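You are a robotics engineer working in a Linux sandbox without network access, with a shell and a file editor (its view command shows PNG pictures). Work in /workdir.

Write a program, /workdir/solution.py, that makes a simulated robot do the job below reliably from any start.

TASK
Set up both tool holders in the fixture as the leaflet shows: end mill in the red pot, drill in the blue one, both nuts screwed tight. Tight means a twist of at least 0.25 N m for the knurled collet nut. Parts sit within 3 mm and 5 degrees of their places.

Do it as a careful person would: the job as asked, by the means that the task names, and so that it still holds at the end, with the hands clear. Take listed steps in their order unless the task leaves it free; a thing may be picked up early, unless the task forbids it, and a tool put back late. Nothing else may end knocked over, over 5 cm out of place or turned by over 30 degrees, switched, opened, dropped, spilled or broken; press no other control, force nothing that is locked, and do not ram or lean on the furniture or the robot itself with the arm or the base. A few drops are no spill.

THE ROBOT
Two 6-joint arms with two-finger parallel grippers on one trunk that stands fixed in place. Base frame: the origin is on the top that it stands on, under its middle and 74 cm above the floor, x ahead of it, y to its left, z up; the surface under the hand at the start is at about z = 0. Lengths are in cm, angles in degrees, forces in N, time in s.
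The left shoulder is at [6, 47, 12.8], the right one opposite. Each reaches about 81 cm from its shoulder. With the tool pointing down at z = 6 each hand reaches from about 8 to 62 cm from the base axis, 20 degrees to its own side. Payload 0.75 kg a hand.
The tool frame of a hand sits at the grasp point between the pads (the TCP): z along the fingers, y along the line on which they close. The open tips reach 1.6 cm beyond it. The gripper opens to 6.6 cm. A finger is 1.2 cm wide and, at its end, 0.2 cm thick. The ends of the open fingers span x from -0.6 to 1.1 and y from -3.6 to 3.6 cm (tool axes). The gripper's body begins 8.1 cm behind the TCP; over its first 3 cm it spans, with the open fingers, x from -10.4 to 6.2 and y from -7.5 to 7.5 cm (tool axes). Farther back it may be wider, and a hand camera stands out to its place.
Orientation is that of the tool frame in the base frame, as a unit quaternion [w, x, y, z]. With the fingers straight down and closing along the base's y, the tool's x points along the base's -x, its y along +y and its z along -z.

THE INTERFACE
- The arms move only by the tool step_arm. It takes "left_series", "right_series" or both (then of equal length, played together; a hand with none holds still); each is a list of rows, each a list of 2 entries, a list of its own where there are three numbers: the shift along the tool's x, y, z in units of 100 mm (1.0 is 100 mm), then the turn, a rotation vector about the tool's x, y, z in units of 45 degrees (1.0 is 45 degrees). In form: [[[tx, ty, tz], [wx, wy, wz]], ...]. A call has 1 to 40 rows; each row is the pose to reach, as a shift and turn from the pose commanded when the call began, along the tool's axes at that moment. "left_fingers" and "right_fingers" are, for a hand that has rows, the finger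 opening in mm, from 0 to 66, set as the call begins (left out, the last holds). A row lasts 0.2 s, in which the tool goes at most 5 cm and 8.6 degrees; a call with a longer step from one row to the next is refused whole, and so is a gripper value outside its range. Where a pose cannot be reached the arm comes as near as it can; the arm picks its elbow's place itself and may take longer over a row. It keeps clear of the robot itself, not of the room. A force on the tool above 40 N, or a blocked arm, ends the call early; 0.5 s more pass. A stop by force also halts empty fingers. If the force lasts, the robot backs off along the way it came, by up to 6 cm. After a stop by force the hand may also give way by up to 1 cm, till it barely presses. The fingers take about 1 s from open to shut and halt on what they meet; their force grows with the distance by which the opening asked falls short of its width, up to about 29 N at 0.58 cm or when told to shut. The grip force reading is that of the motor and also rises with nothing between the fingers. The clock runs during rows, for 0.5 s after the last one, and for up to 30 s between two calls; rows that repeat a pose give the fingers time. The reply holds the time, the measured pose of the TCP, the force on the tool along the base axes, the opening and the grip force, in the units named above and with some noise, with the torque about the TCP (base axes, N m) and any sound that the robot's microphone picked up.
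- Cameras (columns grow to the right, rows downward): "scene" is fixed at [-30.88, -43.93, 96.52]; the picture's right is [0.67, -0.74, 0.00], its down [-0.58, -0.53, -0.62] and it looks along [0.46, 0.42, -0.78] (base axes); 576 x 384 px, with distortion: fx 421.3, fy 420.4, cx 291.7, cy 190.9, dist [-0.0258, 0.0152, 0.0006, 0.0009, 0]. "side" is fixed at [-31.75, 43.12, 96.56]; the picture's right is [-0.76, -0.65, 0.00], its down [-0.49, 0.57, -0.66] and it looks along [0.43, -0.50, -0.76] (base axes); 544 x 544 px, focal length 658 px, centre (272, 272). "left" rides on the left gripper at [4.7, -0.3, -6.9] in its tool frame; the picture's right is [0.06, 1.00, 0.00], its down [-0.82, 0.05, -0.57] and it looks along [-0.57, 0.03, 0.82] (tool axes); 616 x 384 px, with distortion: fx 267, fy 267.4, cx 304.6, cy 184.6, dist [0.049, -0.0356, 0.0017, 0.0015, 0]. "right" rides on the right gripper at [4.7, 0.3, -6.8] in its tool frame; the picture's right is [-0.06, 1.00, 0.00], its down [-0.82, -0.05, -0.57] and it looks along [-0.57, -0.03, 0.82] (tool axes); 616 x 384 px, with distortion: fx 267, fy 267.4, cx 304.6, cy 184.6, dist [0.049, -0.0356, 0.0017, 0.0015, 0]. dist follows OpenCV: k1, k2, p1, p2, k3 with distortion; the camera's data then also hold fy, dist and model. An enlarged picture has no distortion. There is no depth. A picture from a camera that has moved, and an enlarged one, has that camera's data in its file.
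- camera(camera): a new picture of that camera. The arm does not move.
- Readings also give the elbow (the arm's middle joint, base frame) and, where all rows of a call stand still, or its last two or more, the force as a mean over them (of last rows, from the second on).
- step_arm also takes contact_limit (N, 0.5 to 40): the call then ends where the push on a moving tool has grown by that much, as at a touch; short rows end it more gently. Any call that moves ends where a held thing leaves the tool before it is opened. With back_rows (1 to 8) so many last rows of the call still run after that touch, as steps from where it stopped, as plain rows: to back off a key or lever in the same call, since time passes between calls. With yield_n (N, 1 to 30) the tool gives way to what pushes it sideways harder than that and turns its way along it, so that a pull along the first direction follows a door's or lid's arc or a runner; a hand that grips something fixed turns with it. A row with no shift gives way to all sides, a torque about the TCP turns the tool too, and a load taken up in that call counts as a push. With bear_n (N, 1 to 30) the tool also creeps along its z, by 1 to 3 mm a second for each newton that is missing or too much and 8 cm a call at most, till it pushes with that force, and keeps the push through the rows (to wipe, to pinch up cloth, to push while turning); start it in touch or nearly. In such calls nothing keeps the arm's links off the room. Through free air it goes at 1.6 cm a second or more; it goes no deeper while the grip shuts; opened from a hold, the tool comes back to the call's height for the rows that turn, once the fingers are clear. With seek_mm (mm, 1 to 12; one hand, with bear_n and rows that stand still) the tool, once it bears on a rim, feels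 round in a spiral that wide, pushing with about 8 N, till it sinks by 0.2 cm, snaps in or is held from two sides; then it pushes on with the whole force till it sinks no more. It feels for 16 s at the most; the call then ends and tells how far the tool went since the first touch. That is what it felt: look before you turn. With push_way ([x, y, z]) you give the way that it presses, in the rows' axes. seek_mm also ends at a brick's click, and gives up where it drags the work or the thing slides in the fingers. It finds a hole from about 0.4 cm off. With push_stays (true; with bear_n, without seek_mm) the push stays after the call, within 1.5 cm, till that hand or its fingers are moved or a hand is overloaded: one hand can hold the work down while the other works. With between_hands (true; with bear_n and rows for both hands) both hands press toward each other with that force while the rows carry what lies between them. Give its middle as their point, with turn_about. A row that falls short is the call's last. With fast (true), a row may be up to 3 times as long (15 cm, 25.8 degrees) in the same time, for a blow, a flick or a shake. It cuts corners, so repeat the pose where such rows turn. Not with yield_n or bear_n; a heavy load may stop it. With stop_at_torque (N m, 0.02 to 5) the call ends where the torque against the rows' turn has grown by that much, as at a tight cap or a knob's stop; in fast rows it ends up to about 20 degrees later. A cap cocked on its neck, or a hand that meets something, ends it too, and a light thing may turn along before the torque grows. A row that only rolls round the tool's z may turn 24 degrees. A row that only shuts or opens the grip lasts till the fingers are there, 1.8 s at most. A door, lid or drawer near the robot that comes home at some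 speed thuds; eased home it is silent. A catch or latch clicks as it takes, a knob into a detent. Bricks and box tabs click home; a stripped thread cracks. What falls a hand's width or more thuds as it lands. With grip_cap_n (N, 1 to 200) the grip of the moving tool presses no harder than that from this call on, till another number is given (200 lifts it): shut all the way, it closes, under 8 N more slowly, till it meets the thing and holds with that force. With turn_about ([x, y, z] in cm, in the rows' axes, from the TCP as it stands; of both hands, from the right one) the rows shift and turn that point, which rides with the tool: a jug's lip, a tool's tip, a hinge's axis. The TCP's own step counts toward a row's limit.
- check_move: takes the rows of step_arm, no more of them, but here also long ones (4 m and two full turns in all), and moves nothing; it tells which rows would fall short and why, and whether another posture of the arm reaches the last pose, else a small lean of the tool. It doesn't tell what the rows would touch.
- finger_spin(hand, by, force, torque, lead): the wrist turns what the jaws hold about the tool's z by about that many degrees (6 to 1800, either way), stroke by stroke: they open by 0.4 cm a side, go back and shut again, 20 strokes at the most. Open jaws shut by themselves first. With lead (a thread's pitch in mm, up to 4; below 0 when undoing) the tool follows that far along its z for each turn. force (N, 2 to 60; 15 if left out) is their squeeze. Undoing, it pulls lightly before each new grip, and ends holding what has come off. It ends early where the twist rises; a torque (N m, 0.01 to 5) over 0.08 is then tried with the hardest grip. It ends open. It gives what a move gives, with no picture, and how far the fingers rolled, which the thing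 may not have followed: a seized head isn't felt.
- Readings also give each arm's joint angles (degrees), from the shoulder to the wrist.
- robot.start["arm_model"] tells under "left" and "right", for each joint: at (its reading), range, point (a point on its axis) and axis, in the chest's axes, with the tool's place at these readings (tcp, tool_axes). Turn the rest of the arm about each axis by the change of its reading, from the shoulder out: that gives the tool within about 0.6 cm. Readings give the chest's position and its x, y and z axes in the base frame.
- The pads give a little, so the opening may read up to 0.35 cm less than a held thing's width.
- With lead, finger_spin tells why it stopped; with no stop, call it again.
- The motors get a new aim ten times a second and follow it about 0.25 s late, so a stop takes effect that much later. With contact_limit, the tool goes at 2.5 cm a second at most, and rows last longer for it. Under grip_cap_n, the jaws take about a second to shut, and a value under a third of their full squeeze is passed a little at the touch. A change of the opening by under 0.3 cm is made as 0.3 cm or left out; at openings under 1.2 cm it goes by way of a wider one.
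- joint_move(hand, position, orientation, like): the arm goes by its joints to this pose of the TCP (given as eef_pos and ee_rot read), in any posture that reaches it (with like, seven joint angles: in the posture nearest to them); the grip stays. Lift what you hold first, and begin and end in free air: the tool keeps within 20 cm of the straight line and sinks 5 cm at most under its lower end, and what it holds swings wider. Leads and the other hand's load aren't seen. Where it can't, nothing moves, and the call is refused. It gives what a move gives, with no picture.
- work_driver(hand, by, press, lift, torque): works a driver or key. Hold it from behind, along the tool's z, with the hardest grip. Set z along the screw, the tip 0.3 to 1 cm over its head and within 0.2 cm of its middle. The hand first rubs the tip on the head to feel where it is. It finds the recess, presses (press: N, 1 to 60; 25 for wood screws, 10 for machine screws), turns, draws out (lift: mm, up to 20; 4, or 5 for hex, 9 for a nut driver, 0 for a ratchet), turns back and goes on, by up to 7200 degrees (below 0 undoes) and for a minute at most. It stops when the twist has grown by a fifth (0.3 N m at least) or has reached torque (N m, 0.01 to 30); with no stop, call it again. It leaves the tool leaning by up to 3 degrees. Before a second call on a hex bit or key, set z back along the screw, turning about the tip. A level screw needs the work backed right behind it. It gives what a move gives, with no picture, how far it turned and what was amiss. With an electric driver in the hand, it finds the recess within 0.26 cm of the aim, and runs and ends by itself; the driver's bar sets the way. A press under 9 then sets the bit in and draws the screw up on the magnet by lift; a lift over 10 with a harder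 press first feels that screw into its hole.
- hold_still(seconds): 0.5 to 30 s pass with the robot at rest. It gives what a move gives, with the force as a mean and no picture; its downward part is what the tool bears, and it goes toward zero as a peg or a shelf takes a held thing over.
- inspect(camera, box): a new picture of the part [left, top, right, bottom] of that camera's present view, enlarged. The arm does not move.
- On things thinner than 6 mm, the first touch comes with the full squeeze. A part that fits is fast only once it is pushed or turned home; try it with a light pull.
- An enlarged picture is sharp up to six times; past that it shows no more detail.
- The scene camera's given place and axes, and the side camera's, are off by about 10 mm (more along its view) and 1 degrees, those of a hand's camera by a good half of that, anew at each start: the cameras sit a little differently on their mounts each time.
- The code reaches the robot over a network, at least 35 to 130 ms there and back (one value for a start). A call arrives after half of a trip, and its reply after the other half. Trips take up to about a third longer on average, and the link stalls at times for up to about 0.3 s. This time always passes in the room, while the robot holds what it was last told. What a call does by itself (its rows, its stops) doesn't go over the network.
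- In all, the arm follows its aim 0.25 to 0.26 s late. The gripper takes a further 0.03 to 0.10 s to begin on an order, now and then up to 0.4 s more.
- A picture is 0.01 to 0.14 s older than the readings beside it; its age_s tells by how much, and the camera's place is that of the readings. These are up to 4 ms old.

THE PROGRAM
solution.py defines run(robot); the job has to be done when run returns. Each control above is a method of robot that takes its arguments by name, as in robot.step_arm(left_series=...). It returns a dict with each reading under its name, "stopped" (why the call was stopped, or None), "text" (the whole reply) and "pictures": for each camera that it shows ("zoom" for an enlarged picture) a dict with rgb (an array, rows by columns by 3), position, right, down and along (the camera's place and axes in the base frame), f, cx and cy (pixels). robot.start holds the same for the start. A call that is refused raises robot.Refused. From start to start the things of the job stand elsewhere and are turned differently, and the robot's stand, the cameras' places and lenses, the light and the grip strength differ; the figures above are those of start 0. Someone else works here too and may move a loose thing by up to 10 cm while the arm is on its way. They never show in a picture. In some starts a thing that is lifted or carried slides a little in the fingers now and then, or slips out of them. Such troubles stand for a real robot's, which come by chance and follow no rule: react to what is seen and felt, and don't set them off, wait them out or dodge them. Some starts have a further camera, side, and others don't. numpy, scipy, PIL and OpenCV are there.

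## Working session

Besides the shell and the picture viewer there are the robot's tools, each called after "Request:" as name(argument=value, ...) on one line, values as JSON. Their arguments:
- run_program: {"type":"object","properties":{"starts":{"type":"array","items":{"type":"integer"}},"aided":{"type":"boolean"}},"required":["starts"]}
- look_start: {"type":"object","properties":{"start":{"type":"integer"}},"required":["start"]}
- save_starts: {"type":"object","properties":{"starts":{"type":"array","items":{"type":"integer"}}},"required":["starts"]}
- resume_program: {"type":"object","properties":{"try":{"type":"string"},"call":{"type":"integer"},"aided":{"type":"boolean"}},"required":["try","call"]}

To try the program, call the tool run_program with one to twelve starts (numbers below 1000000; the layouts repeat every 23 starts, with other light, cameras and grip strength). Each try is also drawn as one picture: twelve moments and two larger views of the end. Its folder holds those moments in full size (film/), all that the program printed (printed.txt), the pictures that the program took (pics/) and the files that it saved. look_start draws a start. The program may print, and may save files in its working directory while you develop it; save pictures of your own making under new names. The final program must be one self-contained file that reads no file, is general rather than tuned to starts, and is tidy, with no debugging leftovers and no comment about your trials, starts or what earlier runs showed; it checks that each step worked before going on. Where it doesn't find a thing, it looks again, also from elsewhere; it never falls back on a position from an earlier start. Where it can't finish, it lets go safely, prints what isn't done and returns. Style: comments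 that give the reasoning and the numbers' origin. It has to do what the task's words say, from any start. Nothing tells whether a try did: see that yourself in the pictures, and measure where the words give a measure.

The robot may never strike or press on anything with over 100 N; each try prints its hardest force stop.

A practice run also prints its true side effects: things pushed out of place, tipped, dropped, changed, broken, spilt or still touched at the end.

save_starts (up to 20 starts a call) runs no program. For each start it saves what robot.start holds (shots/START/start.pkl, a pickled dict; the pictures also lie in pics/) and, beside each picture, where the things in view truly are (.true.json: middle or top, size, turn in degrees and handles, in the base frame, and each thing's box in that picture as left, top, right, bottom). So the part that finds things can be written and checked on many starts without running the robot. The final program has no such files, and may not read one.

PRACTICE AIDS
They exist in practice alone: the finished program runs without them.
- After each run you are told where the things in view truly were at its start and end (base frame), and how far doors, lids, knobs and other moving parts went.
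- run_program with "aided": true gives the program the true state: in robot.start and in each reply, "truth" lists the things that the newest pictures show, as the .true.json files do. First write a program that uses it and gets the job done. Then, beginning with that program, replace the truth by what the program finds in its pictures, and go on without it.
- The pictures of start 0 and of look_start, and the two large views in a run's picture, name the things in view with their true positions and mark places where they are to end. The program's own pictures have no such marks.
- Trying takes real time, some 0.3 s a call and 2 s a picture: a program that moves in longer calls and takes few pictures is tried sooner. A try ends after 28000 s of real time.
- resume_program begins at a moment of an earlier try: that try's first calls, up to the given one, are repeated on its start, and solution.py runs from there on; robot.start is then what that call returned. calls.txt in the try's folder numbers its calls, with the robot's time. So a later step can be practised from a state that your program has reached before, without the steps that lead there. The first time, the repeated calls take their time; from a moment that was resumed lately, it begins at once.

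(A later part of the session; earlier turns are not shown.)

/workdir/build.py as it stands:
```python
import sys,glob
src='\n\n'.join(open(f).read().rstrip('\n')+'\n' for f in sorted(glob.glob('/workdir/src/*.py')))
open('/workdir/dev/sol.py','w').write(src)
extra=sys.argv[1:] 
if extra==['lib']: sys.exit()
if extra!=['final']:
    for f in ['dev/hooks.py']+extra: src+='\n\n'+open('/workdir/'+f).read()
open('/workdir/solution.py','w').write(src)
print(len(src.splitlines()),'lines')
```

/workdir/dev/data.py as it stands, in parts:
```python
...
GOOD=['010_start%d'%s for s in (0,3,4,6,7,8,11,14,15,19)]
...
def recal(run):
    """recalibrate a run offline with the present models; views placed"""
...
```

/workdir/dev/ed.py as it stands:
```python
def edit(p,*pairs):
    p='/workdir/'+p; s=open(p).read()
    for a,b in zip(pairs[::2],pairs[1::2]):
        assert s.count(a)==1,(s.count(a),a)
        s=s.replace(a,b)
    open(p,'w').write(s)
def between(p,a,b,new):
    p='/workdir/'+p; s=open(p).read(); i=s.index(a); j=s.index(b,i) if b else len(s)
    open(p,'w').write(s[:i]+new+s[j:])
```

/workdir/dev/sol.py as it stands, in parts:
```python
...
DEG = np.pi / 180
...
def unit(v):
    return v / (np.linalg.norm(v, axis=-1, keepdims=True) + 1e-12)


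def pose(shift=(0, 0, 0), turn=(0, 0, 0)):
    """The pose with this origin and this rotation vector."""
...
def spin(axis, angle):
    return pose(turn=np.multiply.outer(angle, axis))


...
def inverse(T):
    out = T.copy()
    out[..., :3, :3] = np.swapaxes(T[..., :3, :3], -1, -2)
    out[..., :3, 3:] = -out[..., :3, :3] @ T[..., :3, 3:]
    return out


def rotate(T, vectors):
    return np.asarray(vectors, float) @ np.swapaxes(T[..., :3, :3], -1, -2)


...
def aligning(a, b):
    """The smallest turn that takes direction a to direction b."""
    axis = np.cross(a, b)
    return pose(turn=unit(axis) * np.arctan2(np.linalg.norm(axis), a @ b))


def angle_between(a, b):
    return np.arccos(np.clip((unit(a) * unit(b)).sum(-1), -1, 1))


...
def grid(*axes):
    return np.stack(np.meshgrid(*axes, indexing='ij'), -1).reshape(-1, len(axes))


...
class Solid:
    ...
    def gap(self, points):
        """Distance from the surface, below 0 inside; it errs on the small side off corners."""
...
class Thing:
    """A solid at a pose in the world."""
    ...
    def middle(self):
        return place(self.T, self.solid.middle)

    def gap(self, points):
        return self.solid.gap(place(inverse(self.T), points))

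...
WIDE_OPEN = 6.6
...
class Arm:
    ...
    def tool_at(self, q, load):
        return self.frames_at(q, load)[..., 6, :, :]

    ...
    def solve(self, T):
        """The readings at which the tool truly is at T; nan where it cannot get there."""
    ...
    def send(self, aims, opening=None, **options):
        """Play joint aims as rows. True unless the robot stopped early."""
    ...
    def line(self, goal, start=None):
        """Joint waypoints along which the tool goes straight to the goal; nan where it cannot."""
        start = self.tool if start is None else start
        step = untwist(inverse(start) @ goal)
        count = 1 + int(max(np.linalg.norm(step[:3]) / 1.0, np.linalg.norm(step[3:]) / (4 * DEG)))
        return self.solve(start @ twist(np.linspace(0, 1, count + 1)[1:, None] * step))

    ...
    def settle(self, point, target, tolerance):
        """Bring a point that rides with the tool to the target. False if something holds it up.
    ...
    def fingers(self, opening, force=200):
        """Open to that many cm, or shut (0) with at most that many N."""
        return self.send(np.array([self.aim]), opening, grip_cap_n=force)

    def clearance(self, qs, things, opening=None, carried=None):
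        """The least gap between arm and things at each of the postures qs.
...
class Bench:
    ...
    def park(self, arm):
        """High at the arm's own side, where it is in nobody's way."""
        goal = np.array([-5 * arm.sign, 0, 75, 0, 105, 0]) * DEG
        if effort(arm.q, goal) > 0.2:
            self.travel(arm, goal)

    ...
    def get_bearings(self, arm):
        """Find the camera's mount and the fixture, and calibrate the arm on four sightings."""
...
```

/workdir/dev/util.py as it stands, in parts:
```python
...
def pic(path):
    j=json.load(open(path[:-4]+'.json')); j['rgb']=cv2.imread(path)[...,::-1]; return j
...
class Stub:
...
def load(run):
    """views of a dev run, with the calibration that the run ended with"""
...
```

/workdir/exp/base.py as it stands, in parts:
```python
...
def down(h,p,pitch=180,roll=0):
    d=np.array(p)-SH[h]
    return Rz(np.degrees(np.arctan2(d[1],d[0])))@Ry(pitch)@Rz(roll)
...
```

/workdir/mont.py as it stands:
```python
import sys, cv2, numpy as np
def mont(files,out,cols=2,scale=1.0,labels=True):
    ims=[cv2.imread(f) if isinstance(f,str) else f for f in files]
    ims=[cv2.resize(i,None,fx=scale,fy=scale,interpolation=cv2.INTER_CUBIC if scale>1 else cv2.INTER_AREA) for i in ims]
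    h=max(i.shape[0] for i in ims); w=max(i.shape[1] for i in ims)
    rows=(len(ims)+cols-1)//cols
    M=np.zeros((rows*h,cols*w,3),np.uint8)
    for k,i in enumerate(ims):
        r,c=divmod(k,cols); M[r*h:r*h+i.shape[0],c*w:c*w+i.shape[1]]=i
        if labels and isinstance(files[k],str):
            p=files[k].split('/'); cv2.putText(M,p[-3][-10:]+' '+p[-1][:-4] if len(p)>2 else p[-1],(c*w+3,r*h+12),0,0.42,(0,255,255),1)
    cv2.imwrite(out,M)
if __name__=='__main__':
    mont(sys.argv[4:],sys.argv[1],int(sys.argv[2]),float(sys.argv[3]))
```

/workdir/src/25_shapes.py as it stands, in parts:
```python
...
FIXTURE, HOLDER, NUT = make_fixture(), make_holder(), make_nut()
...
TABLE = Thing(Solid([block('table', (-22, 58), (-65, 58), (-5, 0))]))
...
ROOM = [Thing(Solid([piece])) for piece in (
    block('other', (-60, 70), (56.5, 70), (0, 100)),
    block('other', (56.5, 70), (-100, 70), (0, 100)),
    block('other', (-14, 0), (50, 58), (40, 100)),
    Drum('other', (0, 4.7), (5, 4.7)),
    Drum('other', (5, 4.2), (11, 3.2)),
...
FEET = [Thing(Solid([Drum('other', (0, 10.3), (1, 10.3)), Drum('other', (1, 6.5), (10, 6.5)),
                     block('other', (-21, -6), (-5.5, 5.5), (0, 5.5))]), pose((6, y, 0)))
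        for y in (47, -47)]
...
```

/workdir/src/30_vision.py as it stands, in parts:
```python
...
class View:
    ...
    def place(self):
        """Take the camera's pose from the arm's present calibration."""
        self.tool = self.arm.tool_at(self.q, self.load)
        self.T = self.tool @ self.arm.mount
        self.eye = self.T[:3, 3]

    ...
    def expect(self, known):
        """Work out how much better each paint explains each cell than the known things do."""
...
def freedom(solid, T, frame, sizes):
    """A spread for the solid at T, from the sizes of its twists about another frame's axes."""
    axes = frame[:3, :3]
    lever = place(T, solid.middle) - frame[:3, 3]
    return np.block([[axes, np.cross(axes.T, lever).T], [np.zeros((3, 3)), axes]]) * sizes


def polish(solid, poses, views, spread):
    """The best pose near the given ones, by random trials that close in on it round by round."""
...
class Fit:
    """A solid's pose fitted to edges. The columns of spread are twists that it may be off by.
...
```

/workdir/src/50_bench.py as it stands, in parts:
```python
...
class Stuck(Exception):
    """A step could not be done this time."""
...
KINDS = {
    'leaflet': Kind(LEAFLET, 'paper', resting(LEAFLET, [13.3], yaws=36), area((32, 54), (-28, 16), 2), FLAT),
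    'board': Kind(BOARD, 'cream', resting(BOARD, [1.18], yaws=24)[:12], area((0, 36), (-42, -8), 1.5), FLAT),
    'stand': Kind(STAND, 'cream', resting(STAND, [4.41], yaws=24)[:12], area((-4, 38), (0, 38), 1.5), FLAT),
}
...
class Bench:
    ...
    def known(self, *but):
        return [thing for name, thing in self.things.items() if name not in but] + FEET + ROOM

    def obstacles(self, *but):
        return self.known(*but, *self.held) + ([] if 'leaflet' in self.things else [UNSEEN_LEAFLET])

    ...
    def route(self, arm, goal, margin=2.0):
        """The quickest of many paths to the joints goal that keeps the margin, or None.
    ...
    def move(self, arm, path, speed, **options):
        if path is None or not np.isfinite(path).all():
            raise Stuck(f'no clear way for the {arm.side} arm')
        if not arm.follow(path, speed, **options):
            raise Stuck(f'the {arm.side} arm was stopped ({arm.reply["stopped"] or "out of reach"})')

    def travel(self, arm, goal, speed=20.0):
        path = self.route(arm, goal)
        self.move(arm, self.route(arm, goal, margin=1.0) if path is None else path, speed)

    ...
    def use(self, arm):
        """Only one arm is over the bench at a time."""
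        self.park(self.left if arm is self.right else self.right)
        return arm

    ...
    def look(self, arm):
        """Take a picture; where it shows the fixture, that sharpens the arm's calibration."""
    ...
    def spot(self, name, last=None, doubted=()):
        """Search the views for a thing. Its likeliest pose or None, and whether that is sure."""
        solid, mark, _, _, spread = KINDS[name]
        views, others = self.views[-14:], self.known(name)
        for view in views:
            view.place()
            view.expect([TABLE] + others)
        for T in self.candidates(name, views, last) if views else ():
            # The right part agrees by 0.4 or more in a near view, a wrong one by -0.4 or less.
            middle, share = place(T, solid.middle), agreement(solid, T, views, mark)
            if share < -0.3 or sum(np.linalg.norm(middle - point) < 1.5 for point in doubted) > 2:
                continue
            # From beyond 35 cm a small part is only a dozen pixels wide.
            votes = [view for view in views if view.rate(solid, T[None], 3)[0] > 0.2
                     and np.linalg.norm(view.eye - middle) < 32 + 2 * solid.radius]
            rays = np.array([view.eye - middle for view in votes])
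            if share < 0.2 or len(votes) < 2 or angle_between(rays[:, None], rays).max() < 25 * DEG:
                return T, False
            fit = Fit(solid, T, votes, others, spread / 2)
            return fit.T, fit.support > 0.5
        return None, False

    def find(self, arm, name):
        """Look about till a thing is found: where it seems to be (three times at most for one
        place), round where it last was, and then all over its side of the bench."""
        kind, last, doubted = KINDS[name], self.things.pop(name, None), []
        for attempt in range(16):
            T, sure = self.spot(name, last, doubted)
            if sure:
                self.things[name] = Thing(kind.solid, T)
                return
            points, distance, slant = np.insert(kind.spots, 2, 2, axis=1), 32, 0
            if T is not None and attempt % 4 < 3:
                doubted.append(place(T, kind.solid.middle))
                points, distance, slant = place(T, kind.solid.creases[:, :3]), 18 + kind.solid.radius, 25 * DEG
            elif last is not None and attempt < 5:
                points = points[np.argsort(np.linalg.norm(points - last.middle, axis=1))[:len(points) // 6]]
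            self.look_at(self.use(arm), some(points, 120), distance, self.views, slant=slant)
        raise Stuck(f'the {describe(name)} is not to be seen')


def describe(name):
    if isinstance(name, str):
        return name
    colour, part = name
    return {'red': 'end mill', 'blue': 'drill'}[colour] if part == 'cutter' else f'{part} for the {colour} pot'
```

```bash
cd /workdir; cat > src/60_hands.py <<'E'
# ---------------------------------------------------------------------------------------------
# Taking parts up, carrying them and putting them down.
# ---------------------------------------------------------------------------------------------

# How a part is held: heights on it (the best first), its width there, how far the fingertips
# go past that point, the first squeeze in N, and its mass in kg. A holder that is pinched at
# its nose with 14 N swings to hang upright, yet would only slide out below 5 N.
Hold = namedtuple('Hold', 'heights width depth force mass')
NOSE, FLANGE = Hold((11.4, 11.9, 10.9), 3.2, 1.2, 14, 0.45), Hold((8.2,), 4.6, 1.0, 200, 0.45)
HOLDS = {'red': {'holder': NOSE, 'collet': Hold((2.75,), 2.53, 0.75, 200, 0.05),
                 'cutter': Hold((6.0,), 1.2, 1.2, 200, 0.06), 'nut': Hold((1.4,), 4.12, 1.0, 200, 0.1)}}
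HOLDS['blue'] = {**HOLDS['red'], 'cutter': Hold((6.0,), 0.8, 1.2, 200, 0.03)}
HOVER = 7.0  # From this far off, the fingertips clear every part by 3 cm and the camera sees it.

Grasp = namedtuple('Grasp', 'arm hold grip opening')


def pad(hold):
    """The point in the tool's frame where the pads meet the part."""
    return np.array([0.2, 0, 1.6 - hold.depth])


def about(point, turn):
    return pose(point) @ turn @ pose(-point)


class Hands(Bench):
    """hold says how the part in the hand is held."""
    hold = None

    def survey(self, arm, names):
        """Find these things afresh, as any of them may have been moved."""
        last = {name: self.things.pop(name, None) for name in names}
        for name in names:
            self.find(arm, name, last[name])

    # -- taking up ----------------------------------------------------------------------------

    def grasps(self, arm, name, hold):
        """The clear ways to pinch a part across its axis, best first. A grasp turns about that
        axis and slants from it: at slant 0 the fingers come from the part's top end."""
        T, others = self.things[name].T, self.obstacles(name)
        rank, turn, slant = grid(np.arange(len(hold.heights)), np.arange(0, 360, 6) * DEG,
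                                 np.arange(-120, 121, 10) * DEG).T
        heights = np.array(hold.heights)[rank.astype(int)]
        hands = pose(np.outer(heights, Z)) @ spin(Z, turn) @ spin(Y, np.pi - slant) @ pose(-pad(hold))
        tools = T @ hands
        qs, hovers = arm.solve(tools), arm.solve(tools @ pose(-HOVER * Z))
        # Steep fingers are safest. A holder needs a level hinge to swing on; any other part
        # keeps its slant, which the hand must take on at the pot.
        cost = angle_between(tools[:, :3, 2], -Z) / (15 * DEG) + 0.4 * rank + np.abs(qs[:, 5]) / (150 * DEG)
        if name[1] == 'holder':
            cost += np.abs(tools[:, 2, 1]) * 6
        else:
            cost += np.abs(slant) / (12 * DEG) + np.maximum(np.abs(slant) - 50 * DEG, 0) / DEG + (slant < 0)
        cost += 0 * hovers[:, 0]
        good = np.argsort(cost)[:min(300, (cost < 9).sum())]
        found = []
        for spare, extra in ((2.0, 0), (1.2, 0.6), (0.7, 1.5)) if len(good) else ():
            opening = min(hold.width + spare, WIDE_OPEN)
            low, mid, high = (arm.clearance(arm.solve(tools[good] @ pose(-back * Z)), others, opening)
                              for back in (0, 0.8, HOVER))
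            clear = (low > 0.12) & (mid > 0.2) & (high > 1.2)
            found += zip((cost[good] + extra + 4 * np.maximum(1 - mid, 0))[clear], good[clear], [opening] * 300)
        return [Grasp(arm, hold, inverse(hands[k]), opening) for _, k, opening in sorted(found)]

    def lift_path(self, grasp, name, tool):
        """Joint waypoints that bring a part clear of what it rests on or in, or None.

        A lying holder is stood up on its stud, so that nothing is dragged along. Near the wall
        lamp the arm may have to cut that arc short, or tilt the hand as it rises."""
        arm, T, others = grasp.arm, self.things[name].T, self.obstacles(name)
        point, foot = place(tool, pad(grasp.hold)), T[:3, 3]
        length = np.linalg.norm(point - foot)
        lean = angle_between(point - foot, Z) if grasp.hold is NOSE else 0
        angles = np.linspace(lean, 0, 2 + int(lean / (8 * DEG)))[1:]
        back = unit((foot - point) * (1, 1, 0)) * length
        # Only the stand's tubes are deep; everything else lets go of a part within 3 cm.
        rise = 9 if 'stand' in self.things and self.things['stand'].gap(foot[None] + 4 * Z)[0] < -1 else 3
        sideways = np.cross(Z, unit(point - arm.shoulder[:3, 3]))
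        for tilt, share in product((0, 15, -15, 30, -30) if grasp.hold is NOSE else (0,), (1, 0.5, 0)):
            shifts = (share * np.outer(np.sin(lean) - np.sin(angles), back)
                      + length * np.outer(np.cos(angles) - np.cos(lean), Z))
            shifts = np.vstack([shifts, shifts[-1] + np.outer(np.linspace(0, rise, 4)[1:], Z)])
            turns = spin(sideways, tilt * DEG * np.linspace(0, 1, len(shifts)))
            qs = arm.solve(pose(shifts) @ about(point, turns) @ tool)
            if np.isfinite(qs).all() and np.abs(np.diff(qs, axis=0)).max() < 25 * DEG:
                if (arm.clearance(qs, others, grasp.hold.width) > np.minimum(0.1 + 0.15 * shifts[:, 2], 1)).all():
                    return qs
        return None

    def hover(self, arms, name, hold):
        """Choose a grasp that can be followed through, and go to just above it."""
        for arm in arms:
            for grasp in self.grasps(arm, name, hold)[:60]:
                tool = self.things[name].T @ inverse(grasp.grip)
                if self.lift_path(grasp, name, tool) is not None:
                    self.travel(self.use(arm), arm.solve(tool @ pose(-HOVER * Z)), opening=grasp.opening)
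                    return grasp
        return None

    def confirm(self, view, name):
        """Sharpen a part's pose from a near view. False if it is no longer there."""
        thing, others = self.things[name], self.known(name)
        view.expect([TABLE] + others)
        spread = np.diag([0.25, 0.25, 0.05] + [0.02 if thing.T[2, 2] < 0.99 else 0.005] * 3)
        guess, score = polish(thing.solid, thing.T[None], [view], spread)
        fit = Fit(thing.solid, guess, [view], others, spread)
        there = fit.support > 0.4 and score > 0.2 and np.linalg.norm(fit.T[:3, 3] - thing.T[:3, 3]) < 1.0
        if there:
            thing.T = fit.T
        return there

    def take(self, grasp, name):
        """From the hover: look once more, go down, shut the fingers and lift."""
        arm, hold, thing = grasp.arm, grasp.hold, self.things[name]
        if not self.confirm(self.look(arm), name):
            raise Stuck(f'the {describe(name)} is no longer where it was')
        tool = thing.T @ inverse(grasp.grip)
        near = tool @ pose(-(HOVER - 1) * Z)
        self.views.clear()
        self.move(arm, np.vstack([arm.line(near), arm.line(tool @ pose(-0.3 * Z), near)]), 7, free=False)
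        if not arm.settle(pad(hold), place(tool, pad(hold)), 0.1):
            raise Stuck(f'the fingers did not get down to the {describe(name)}')
        arm.fingers(0, hold.force)
        # The pads give by up to 0.35 cm.
        if not -0.4 < arm.opening - hold.width < 0.2:
            raise Stuck(f'the fingers missed the {describe(name)}')
        grip = inverse(arm.tool) @ thing.T
        grip = about(pad(hold), aligning(grip[:3, 2], unit(grip[:3, 2] * (1, 0, 1)))) @ grip
        grip[1, 3] = 0
        path = self.lift_path(grasp._replace(grip=grip), name, arm.tool)
        self.held[name], self.hold, arm.load = grip, hold, hold.mass
        self.move(arm, path, 8, free=False)
        if hold is NOSE:
            self.let_hang(arm, name)
        else:
            self.measure(arm, name)

    # -- in the hand --------------------------------------------------------------------------

    def let_hang(self, arm, name):
        """Ease the pinch, so that the holder swings to within about 10 degrees of upright."""
        arm.fingers(0, 12)
        arm.send(np.tile(arm.aim, (4, 1)))
        arm.fingers(0, 200)
        grip, up = self.held[name], rotate(inverse(arm.tool), Z)
        self.held[name] = about(pad(NOSE), aligning(grip[:3, 2], unit(up * (1, 0, 1)))) @ grip
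        self.measure(arm, name, 14 * DEG)

    def measure(self, arm, name, swing=2 * DEG):
        """See how the part sits in the fingers. It can slide and swing between the pads only."""
        view = self.look(arm)
        thing, others = self.things[name], self.known(name)
        view.expect([TABLE] + others)
        hinge = view.tool @ pose(pad(self.hold))
        sizes = np.array([0.1, 0.02, 0.15, 0.3 * DEG, swing, 0.3 * DEG])
        guess, score = polish(thing.solid, thing.T[None], [view], freedom(thing.solid, thing.T, hinge, sizes))
        fit = Fit(thing.solid, guess, [view], others, freedom(thing.solid, guess, hinge, sizes))
        if arm.opening < 0.6 * self.hold.width:
            self.let_go(arm)
            raise Stuck(f'the {describe(name)} slipped out of the fingers')
        thing.T, self.held[name] = fit.T, inverse(view.tool) @ fit.T
        return view

    def let_go(self, arm):
        self.held.clear()
        self.views.clear()
        arm.fingers(min(self.hold.width + 1.4, WIDE_OPEN))
        arm.load = 0.0

    def carry(self, arm, name, foot, drop):
        """Bring the held part upright to where its foot is at this point, in a posture from
        which it can go straight down by drop. False if there is none."""
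        tools = pose(foot) @ spin(Z, np.arange(0, 360, 5) * DEG) @ inverse(self.held[name])
        # The first is a centimetre too high, to have some reach in hand for corrections.
        beyond, high, low = (arm.solve(pose(z * Z) @ tools) for z in (1.0, 0, -drop))
        good = np.flatnonzero(np.isfinite(beyond + low).all(1) & (np.abs(high - low).max(1) < 40 * DEG))
        if len(good):
            others = [thing for key, thing in self.things.items() if key[0] != name[0] and key != 'fixture']
            gaps = arm.clearance(low[good], others + FEET + ROOM, self.hold.width + 1.4)
            cost = np.abs(high[good, 5]) + np.abs(high[good, 3]) - high[good, 2] - np.minimum(gaps, 3)
            good = good[np.argsort(cost)][gaps[np.argsort(cost)] > 0.7]
        if len(good):
            self.travel(arm, high[good[0]], 15)
        return len(good) > 0

    def lower(self, arm, by, speed=5):
        """Go straight down (up, for less than 0). Returns how far short of that the hand stops."""
        goal = pose(-by * Z) @ arm.tool
        self.move(arm, arm.line(goal), speed, free=False)
        return arm.tool[2, 3] - goal[2, 3]

    def withdraw(self, arm, by=HOVER):
        """Back off along the fingers, as far as the arm reaches that way."""
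        path = arm.line(arm.tool @ pose(-by * Z))
        self.move(arm, path[np.isfinite(path[:, 0])], 10, free=False)
E
python3 - <<'E'
import sys; sys.path.insert(0,'/workdir/dev')
from ed import *
edit('src/50_bench.py','''    def travel(self, arm, goal, speed=20.0):
        path = self.route(arm, goal)
        self.move(arm, self.route(arm, goal, margin=1.0) if path is None else path, speed)''','''    def travel(self, arm, goal, speed=20.0, **options):
        path = self.route(arm, goal)
        self.move(arm, self.route(arm, goal, margin=1.0) if path is None else path, speed, **options)''',
'''    def find(self, arm, name):''','''    def find(self, arm, name, last=None):''',
'''kind, last, doubted = KINDS[name], self.things.pop(name, None), []''','''kind, doubted = KINDS[name], []''',
'''            if share < -0.3 or sum(np.linalg.norm(middle - point) < 1.5 for point in doubted) > 2:
                continue
''','''            taken = any(twin.solid is solid and np.linalg.norm(middle - twin.middle) < 2.5 for twin in others)
            if share < -0.3 or taken or sum(np.linalg.norm(middle - point) < 1.5 for point in doubted) > 2:
                continue
''')
E
cd /workdir; python3 build.py lib; cat > dev/t8.py <<'E'
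from data import *
# grasp planning on the surveyed scenes
import pickle,os
for run in GOOD:
    b,V,ts,W=recal(run)
    left=any(v.arm is b.left for v in V)
    f=f'/tmp/things_{run}.pkl'
    if os.path.exists(f): Ts=pickle.load(open(f,'rb'))
    else:
        for n in ('leaflet','stand',('red','holder'),('blue','holder'),'board',('red','nut'),('blue','nut'),('red','collet'),('blue','collet'),('blue','cutter'),('red','cutter')):
            L=n=='stand' or n[1]=='holder'
            if L and not left: continue
            b.views=V[4:] if L else V[:14]
            T,sure=b.spot(n)
            if T is not None: b.things[n]=Thing(KINDS[n].solid,T)
        Ts={k:t.T for k,t in b.things.items()}; pickle.dump(Ts,open(f,'wb'))
    h=Hands(Stub(b.left.robot.start)); h.left,h.right=b.left,b.right
    h.things={k:Thing(FIXTURE if k=='fixture' else KINDS[k].solid,T) for k,T in Ts.items()}
    print(run)
    for n in h.things:
        if isinstance(n,str): continue
        arm=h.left if n[1]=='holder' else h.right; t0=time.time()
        G=h.grasps(arm,n,HOLDS[n[0]][n[1]]); T=h.things[n].T; s='none'
        for i,g in enumerate(G[:60]):
            tool=T@inverse(g.grip); p=h.lift_path(g,n,tool)
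            if p is not None:
                s=f"#{i} open {g.opening:.1f} tilt {angle_between(tool[:3,2],-Z)/DEG:.0f} slant {np.arctan2(-g.grip[0,2],-g.grip[2,2])/DEG:.0f} gap {arm.clearance(arm.solve(tool)[None],h.obstacles(n),g.opening)[0]:.2f} q {(arm.solve(tool)/DEG).round()} end {arm.tool_at(p[-1],0)[:3,3].round()}"; break
        if n[1]=='holder' or 'tilt 0' not in s and 'tilt 1 ' not in s: print('  ',n,h.things[n].middle.round(1),round(angle_between(T[:3,2],Z)/DEG),len(G),s,round(time.time()-t0,1))
E
python3 dev/t8.py
```

```text
010_start0
   ('red', 'nut') [ 17.5 -31.4   3.2] 2 600 #0 open 6.1 tilt 2 slant 0 gap 0.24 q [ 56. -18. 147.   1.  51.   1.] end [ 18. -31.   7.] 1.1
   ('blue', 'nut') [ 16.7 -24.4   3.1] 2 444 #0 open 6.1 tilt 2 slant 0 gap 0.20 q [ 66.  -7. 137.   2.  50.  13.] end [ 17. -24.   7.] 1.1
   ('red', 'collet') [  9.8 -25.2   2.4] 3 789 #0 open 4.5 tilt 3 slant 0 gap 0.58 q [ 77. -12. 141.   7.  52.  -3.] end [ 10. -25.   7.] 1.0
   ('blue', 'collet') [ 10.9 -32.1   2.4] 3 555 #0 open 4.5 tilt 3 slant 0 gap 0.54 q [ 70. -24. 151.   6.  56.  -2.] end [ 11. -32.   7.] 1.1
010_start3
   ('red', 'holder') [ 8.6 14.   6.4] 9 381 #0 open 5.2 tilt 1 slant -10 gap 1.80 q [-84.  -2. 114.  -1.  71.  25.] end [ 8. 13. 15.] 1.2
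   ('blue', 'holder') [13.7  9.1  2. ] 76 26 #0 open 3.9 tilt 11 slant 80 gap 0.49 q [-70.  16. 108. -10.  49. -27.] end [13.  9. 15.] 1.6
   ('red', 'collet') [ 27.8 -32.7   1.9] 2 491 #0 open 4.5 tilt 2 slant 0 gap 0.57 q [ 33.  -7. 137.   1.  47.  12.] end [ 28. -33.   7.] 1.1
   ('blue', 'collet') [ 10.  -30.5   2.6] 3 639 #0 open 4.5 tilt 3 slant 0 gap 0.78 q [ 78. -22. 149.  -0.  54.   0.] end [ 10. -30.   7.] 1.0
010_start4
   ('red', 'holder') [ 7.2 11.8  6.4] 0 723 #0 open 5.2 tilt 0 slant 0 gap 1.45 q [-89.   4. 108.   3.  68.   0.] end [ 7. 12. 15.] 1.0
   ('blue', 'holder') [15.6 34.7  2.1] 90 132 #0 open 5.2 tilt 30 slant 60 gap 0.89 q [-18.  -0. 141. -17.  63. -25.] end [21. 36. 17.] 1.1
   ('red', 'collet') [  6.9 -25.9   2.4] 2 783 #0 open 4.5 tilt 2 slant 0 gap 0.62 q [ 88. -15. 144.  -1.  49.   0.] end [  7. -26.   7.] 1.1
010_start6
   ('red', 'collet') [ 13.4 -22.3   2.6] 3 786 #0 open 4.5 tilt 3 slant 0 gap 0.75 q [ 72.  -8. 137.  -0.  51.  -1.] end [ 13. -22.   7.] 0.9
   ('blue', 'collet') [ 14.  -29.4   2.5] 2 756 #0 open 4.5 tilt 2 slant 0 gap 0.74 q [ 67. -18. 147.  -4.  54.  -2.] end [ 14. -29.   7.] 1.0
010_start7
   ('red', 'holder') [-3.2 24.5  2. ] 90 250 #0 open 5.2 tilt 1 slant 90 gap 0.82 q [-116.    3.  130.    4.   49.    8.] end [-6. 20. 17.] 1.2
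   ('blue', 'holder') [25.7 11.9  6.5] 0 759 #0 open 5.2 tilt 0 slant 0 gap 1.09 q [-62.  12.  96.   4.  74.   3.] end [26. 12. 15.] 1.1
   ('blue', 'nut') [ 16.2 -27.5   3.2] 2 613 #0 open 6.1 tilt 2 slant 0 gap 0.31 q [ 59. -14. 144.   8.  49.   8.] end [ 16. -27.   7.] 1.5
   ('blue', 'collet') [ 12.3 -33.4   1.9] 4 422 #0 open 4.5 tilt 4 slant 0 gap 1.06 q [ 69. -27. 155.   1.  53.   7.] end [ 12. -33.   7.] 1.1
010_start8
   ('red', 'nut') [ 15.2 -21.3   3.3] 2 538 #0 open 6.1 tilt 2 slant 0 gap 0.42 q [ 70.  -2. 131.  -1.  55.  22.] end [ 15. -21.   7.] 0.9
   ('blue', 'collet') [ 24.7 -31.7   1.7] 5 186 #0 open 4.5 tilt 5 slant 0 gap 0.82 q [ 43. -10. 142.  -7.  47. -46.] end [ 25. -31.   7.] 0.9
010_start11
   ('red', 'holder') [7.2 4.6 2.1] 90 0 none 1.0
   ('blue', 'holder') [19.2 16.9  8. ] 0 519 #0 open 5.2 tilt 0 slant 0 gap 2.45 q [-66.  -2. 111.  -2.  69.   1.] end [19. 17. 22.] 0.9
   ('blue', 'collet') [  4.2 -25.6   1.1] 82 34 #0 open 4.5 tilt 42 slant 40 gap 0.46 q [123.  12. 132. -28.  70. -31.] end [  3. -25.   5.] 1.0
010_start14
   ('red', 'holder') [18.9 10.5  2.2] 89 0 none 1.5
   ('blue', 'holder') [10.9 17.1  6.2] 1 225 #0 open 5.2 tilt 9 slant -10 gap 1.32 q [-82.   0. 112.   2.  76.   0.] end [11. 17. 14.] 1.1
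   ('red', 'collet') [  9.2 -25.4   2.6] 2 789 #0 open 4.5 tilt 2 slant 0 gap 0.77 q [ 80. -14. 143.   0.  51.  -1.] end [  9. -25.   7.] 1.1
   ('blue', 'collet') [ 10.2 -32.3   2.5] 3 426 #0 open 4.5 tilt 3 slant 0 gap 0.69 q [ 74. -30. 156.  -1.  52. -27.] end [ 10. -32.   7.] 1.1
010_start15
   ('red', 'nut') [ 16.4 -24.7   3.2] 3 435 #0 open 6.1 tilt 3 slant 0 gap 0.17 q [ 67.  -8. 138.  -6.  50.  26.] end [ 17. -25.   7.] 0.9
   ('red', 'collet') [  9.8 -24.1   2.5] 4 789 #0 open 4.5 tilt 4 slant 0 gap 0.69 q [ 79.  -8. 138.   1.  55.   2.] end [ 10. -24.   7.] 0.9
   ('blue', 'collet') [  9.1 -31.    2.4] 3 639 #0 open 4.5 tilt 3 slant 0 gap 0.58 q [ 83. -23. 151.  -5.  55.   1.] end [  9. -31.   7.] 1.0
010_start19
   ('red', 'holder') [7.6 9.8 2.1] 83 0 none 1.3
   ('blue', 'holder') [ 9.6 26.7  2. ] 90 88 #12 open 5.2 tilt 24 slant 70 gap 0.18 q [-115.   -4.  144.   22.   58.   71.] end [15. 25. 17.] 2.3
   ('blue', 'collet') [  7.1 -26.9   2.5] 2 783 #0 open 4.5 tilt 2 slant 0 gap 0.75 q [ 87. -15. 144.  -1.  52.   1.] end [  7. -27.   7.] 1.1
```

```bash
cd /workdir; cat > dev/t9.py <<'E'
from util import *
ims=[]
for s in range(20):
    p=pic(f'shots/{s}/pics/000_scene.png') if not os.path.exists(f'shots/{s}/pics/000_side.png') else pic(f'shots/{s}/pics/000_side.png')
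    nm='side' if p['rgb'].shape[0]==544 else 'scene'
    t=json.load(open(f'shots/{s}/pics/000_{nm}.true.json'))['things']
    B=np.array([x['box'] for x in t if 'holder' in x['name'] or 'stand' in x['name']]); c=(B[:,:2].min(0)+B[:,2:].max(0))/2; r=75 if nm=='side' else 50
    im=cv2.getRectSubPix(np.ascontiguousarray(p['rgb'][...,::-1]),(2*r,2*r),tuple(map(float,c))); im=cv2.resize((255*(im/255.)**.7).astype(np.uint8),(300,300),interpolation=cv2.INTER_CUBIC)
    cv2.putText(im,str(s),(4,20),0,.7,(0,255,255),2); ims.append(im)
cv2.imwrite('v/a.png',np.vstack([np.hstack(ims[i:i+5]) for i in range(0,20,5)]))
E
python3 dev/t9.py
```

```text
(no output)
```

View /workdir/v/a.png

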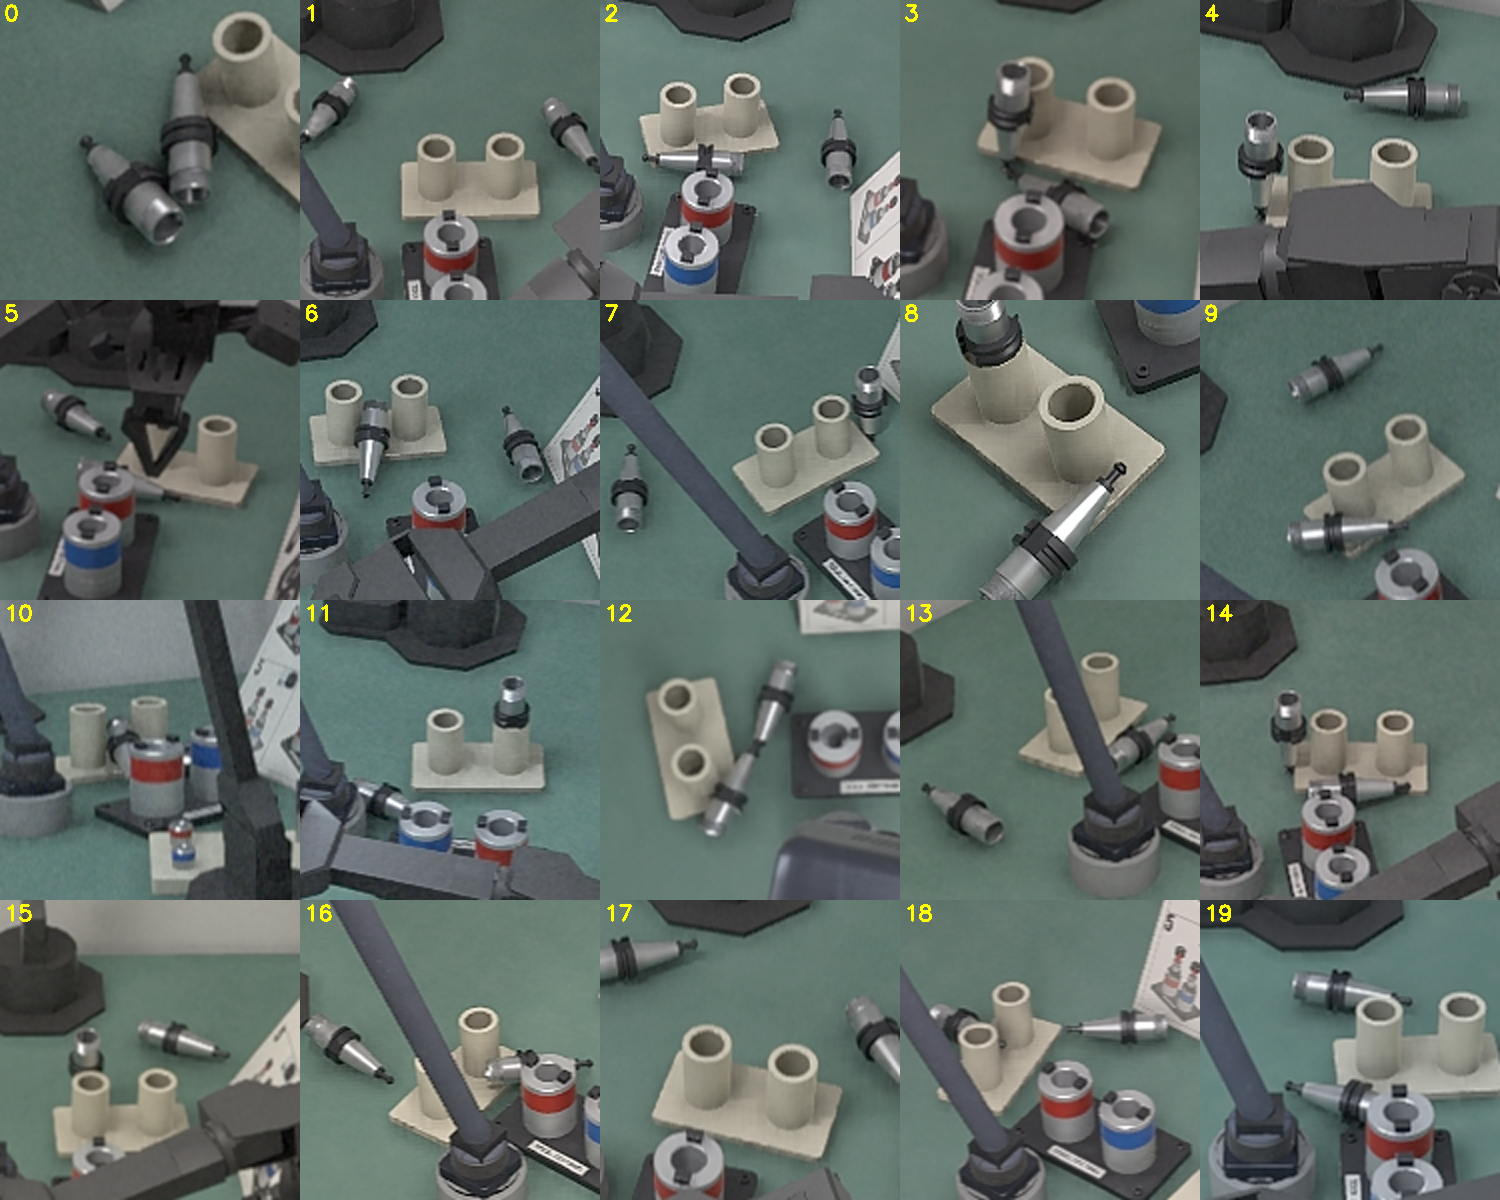

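```bash
cd /workdir; cat > dev/x_survey.py <<'E'
@wrap_run
def run(robot):
    b=Hands(robot)
    b.get_bearings(b.use(b.right)); b.get_bearings(b.use(b.left))
    b.survey(b.left,('leaflet','stand',('red','holder'),('blue','holder')))
    b.survey(b.right,('board',('red','nut'),('blue','nut'),('red','collet'),('blue','collet'),('blue','cutter'),('red','cutter')))
    for a in (b.left,b.right): b.park(a)
E
python3 build.py dev/x_survey.py; timeout 300 python3 dev/fake.py 0 | tail -12
```

```text
1628 lines
[ 22   37.2 c   11] Traceback (most recent call last):
  File "/workdir/solution.py", line 1608, in run
    try: f(_Spy(robot))
         ~^^^^^^^^^^^^^
  File "/workdir/solution.py", line 1625, in run
    b.get_bearings(b.use(b.right)); b.get_bearings(b.use(b.left))
    ~~~~~~~~~~~~~~^^^^^^^^^^^^^^^^
  File "/workdir/solution.py", line 1293, in get_bearings
    raise Stuck(f'the {arm.side} hand cannot make out its fingers and the fixture')
solution.Stuck: the right hand cannot make out its fingers and the fixture
```

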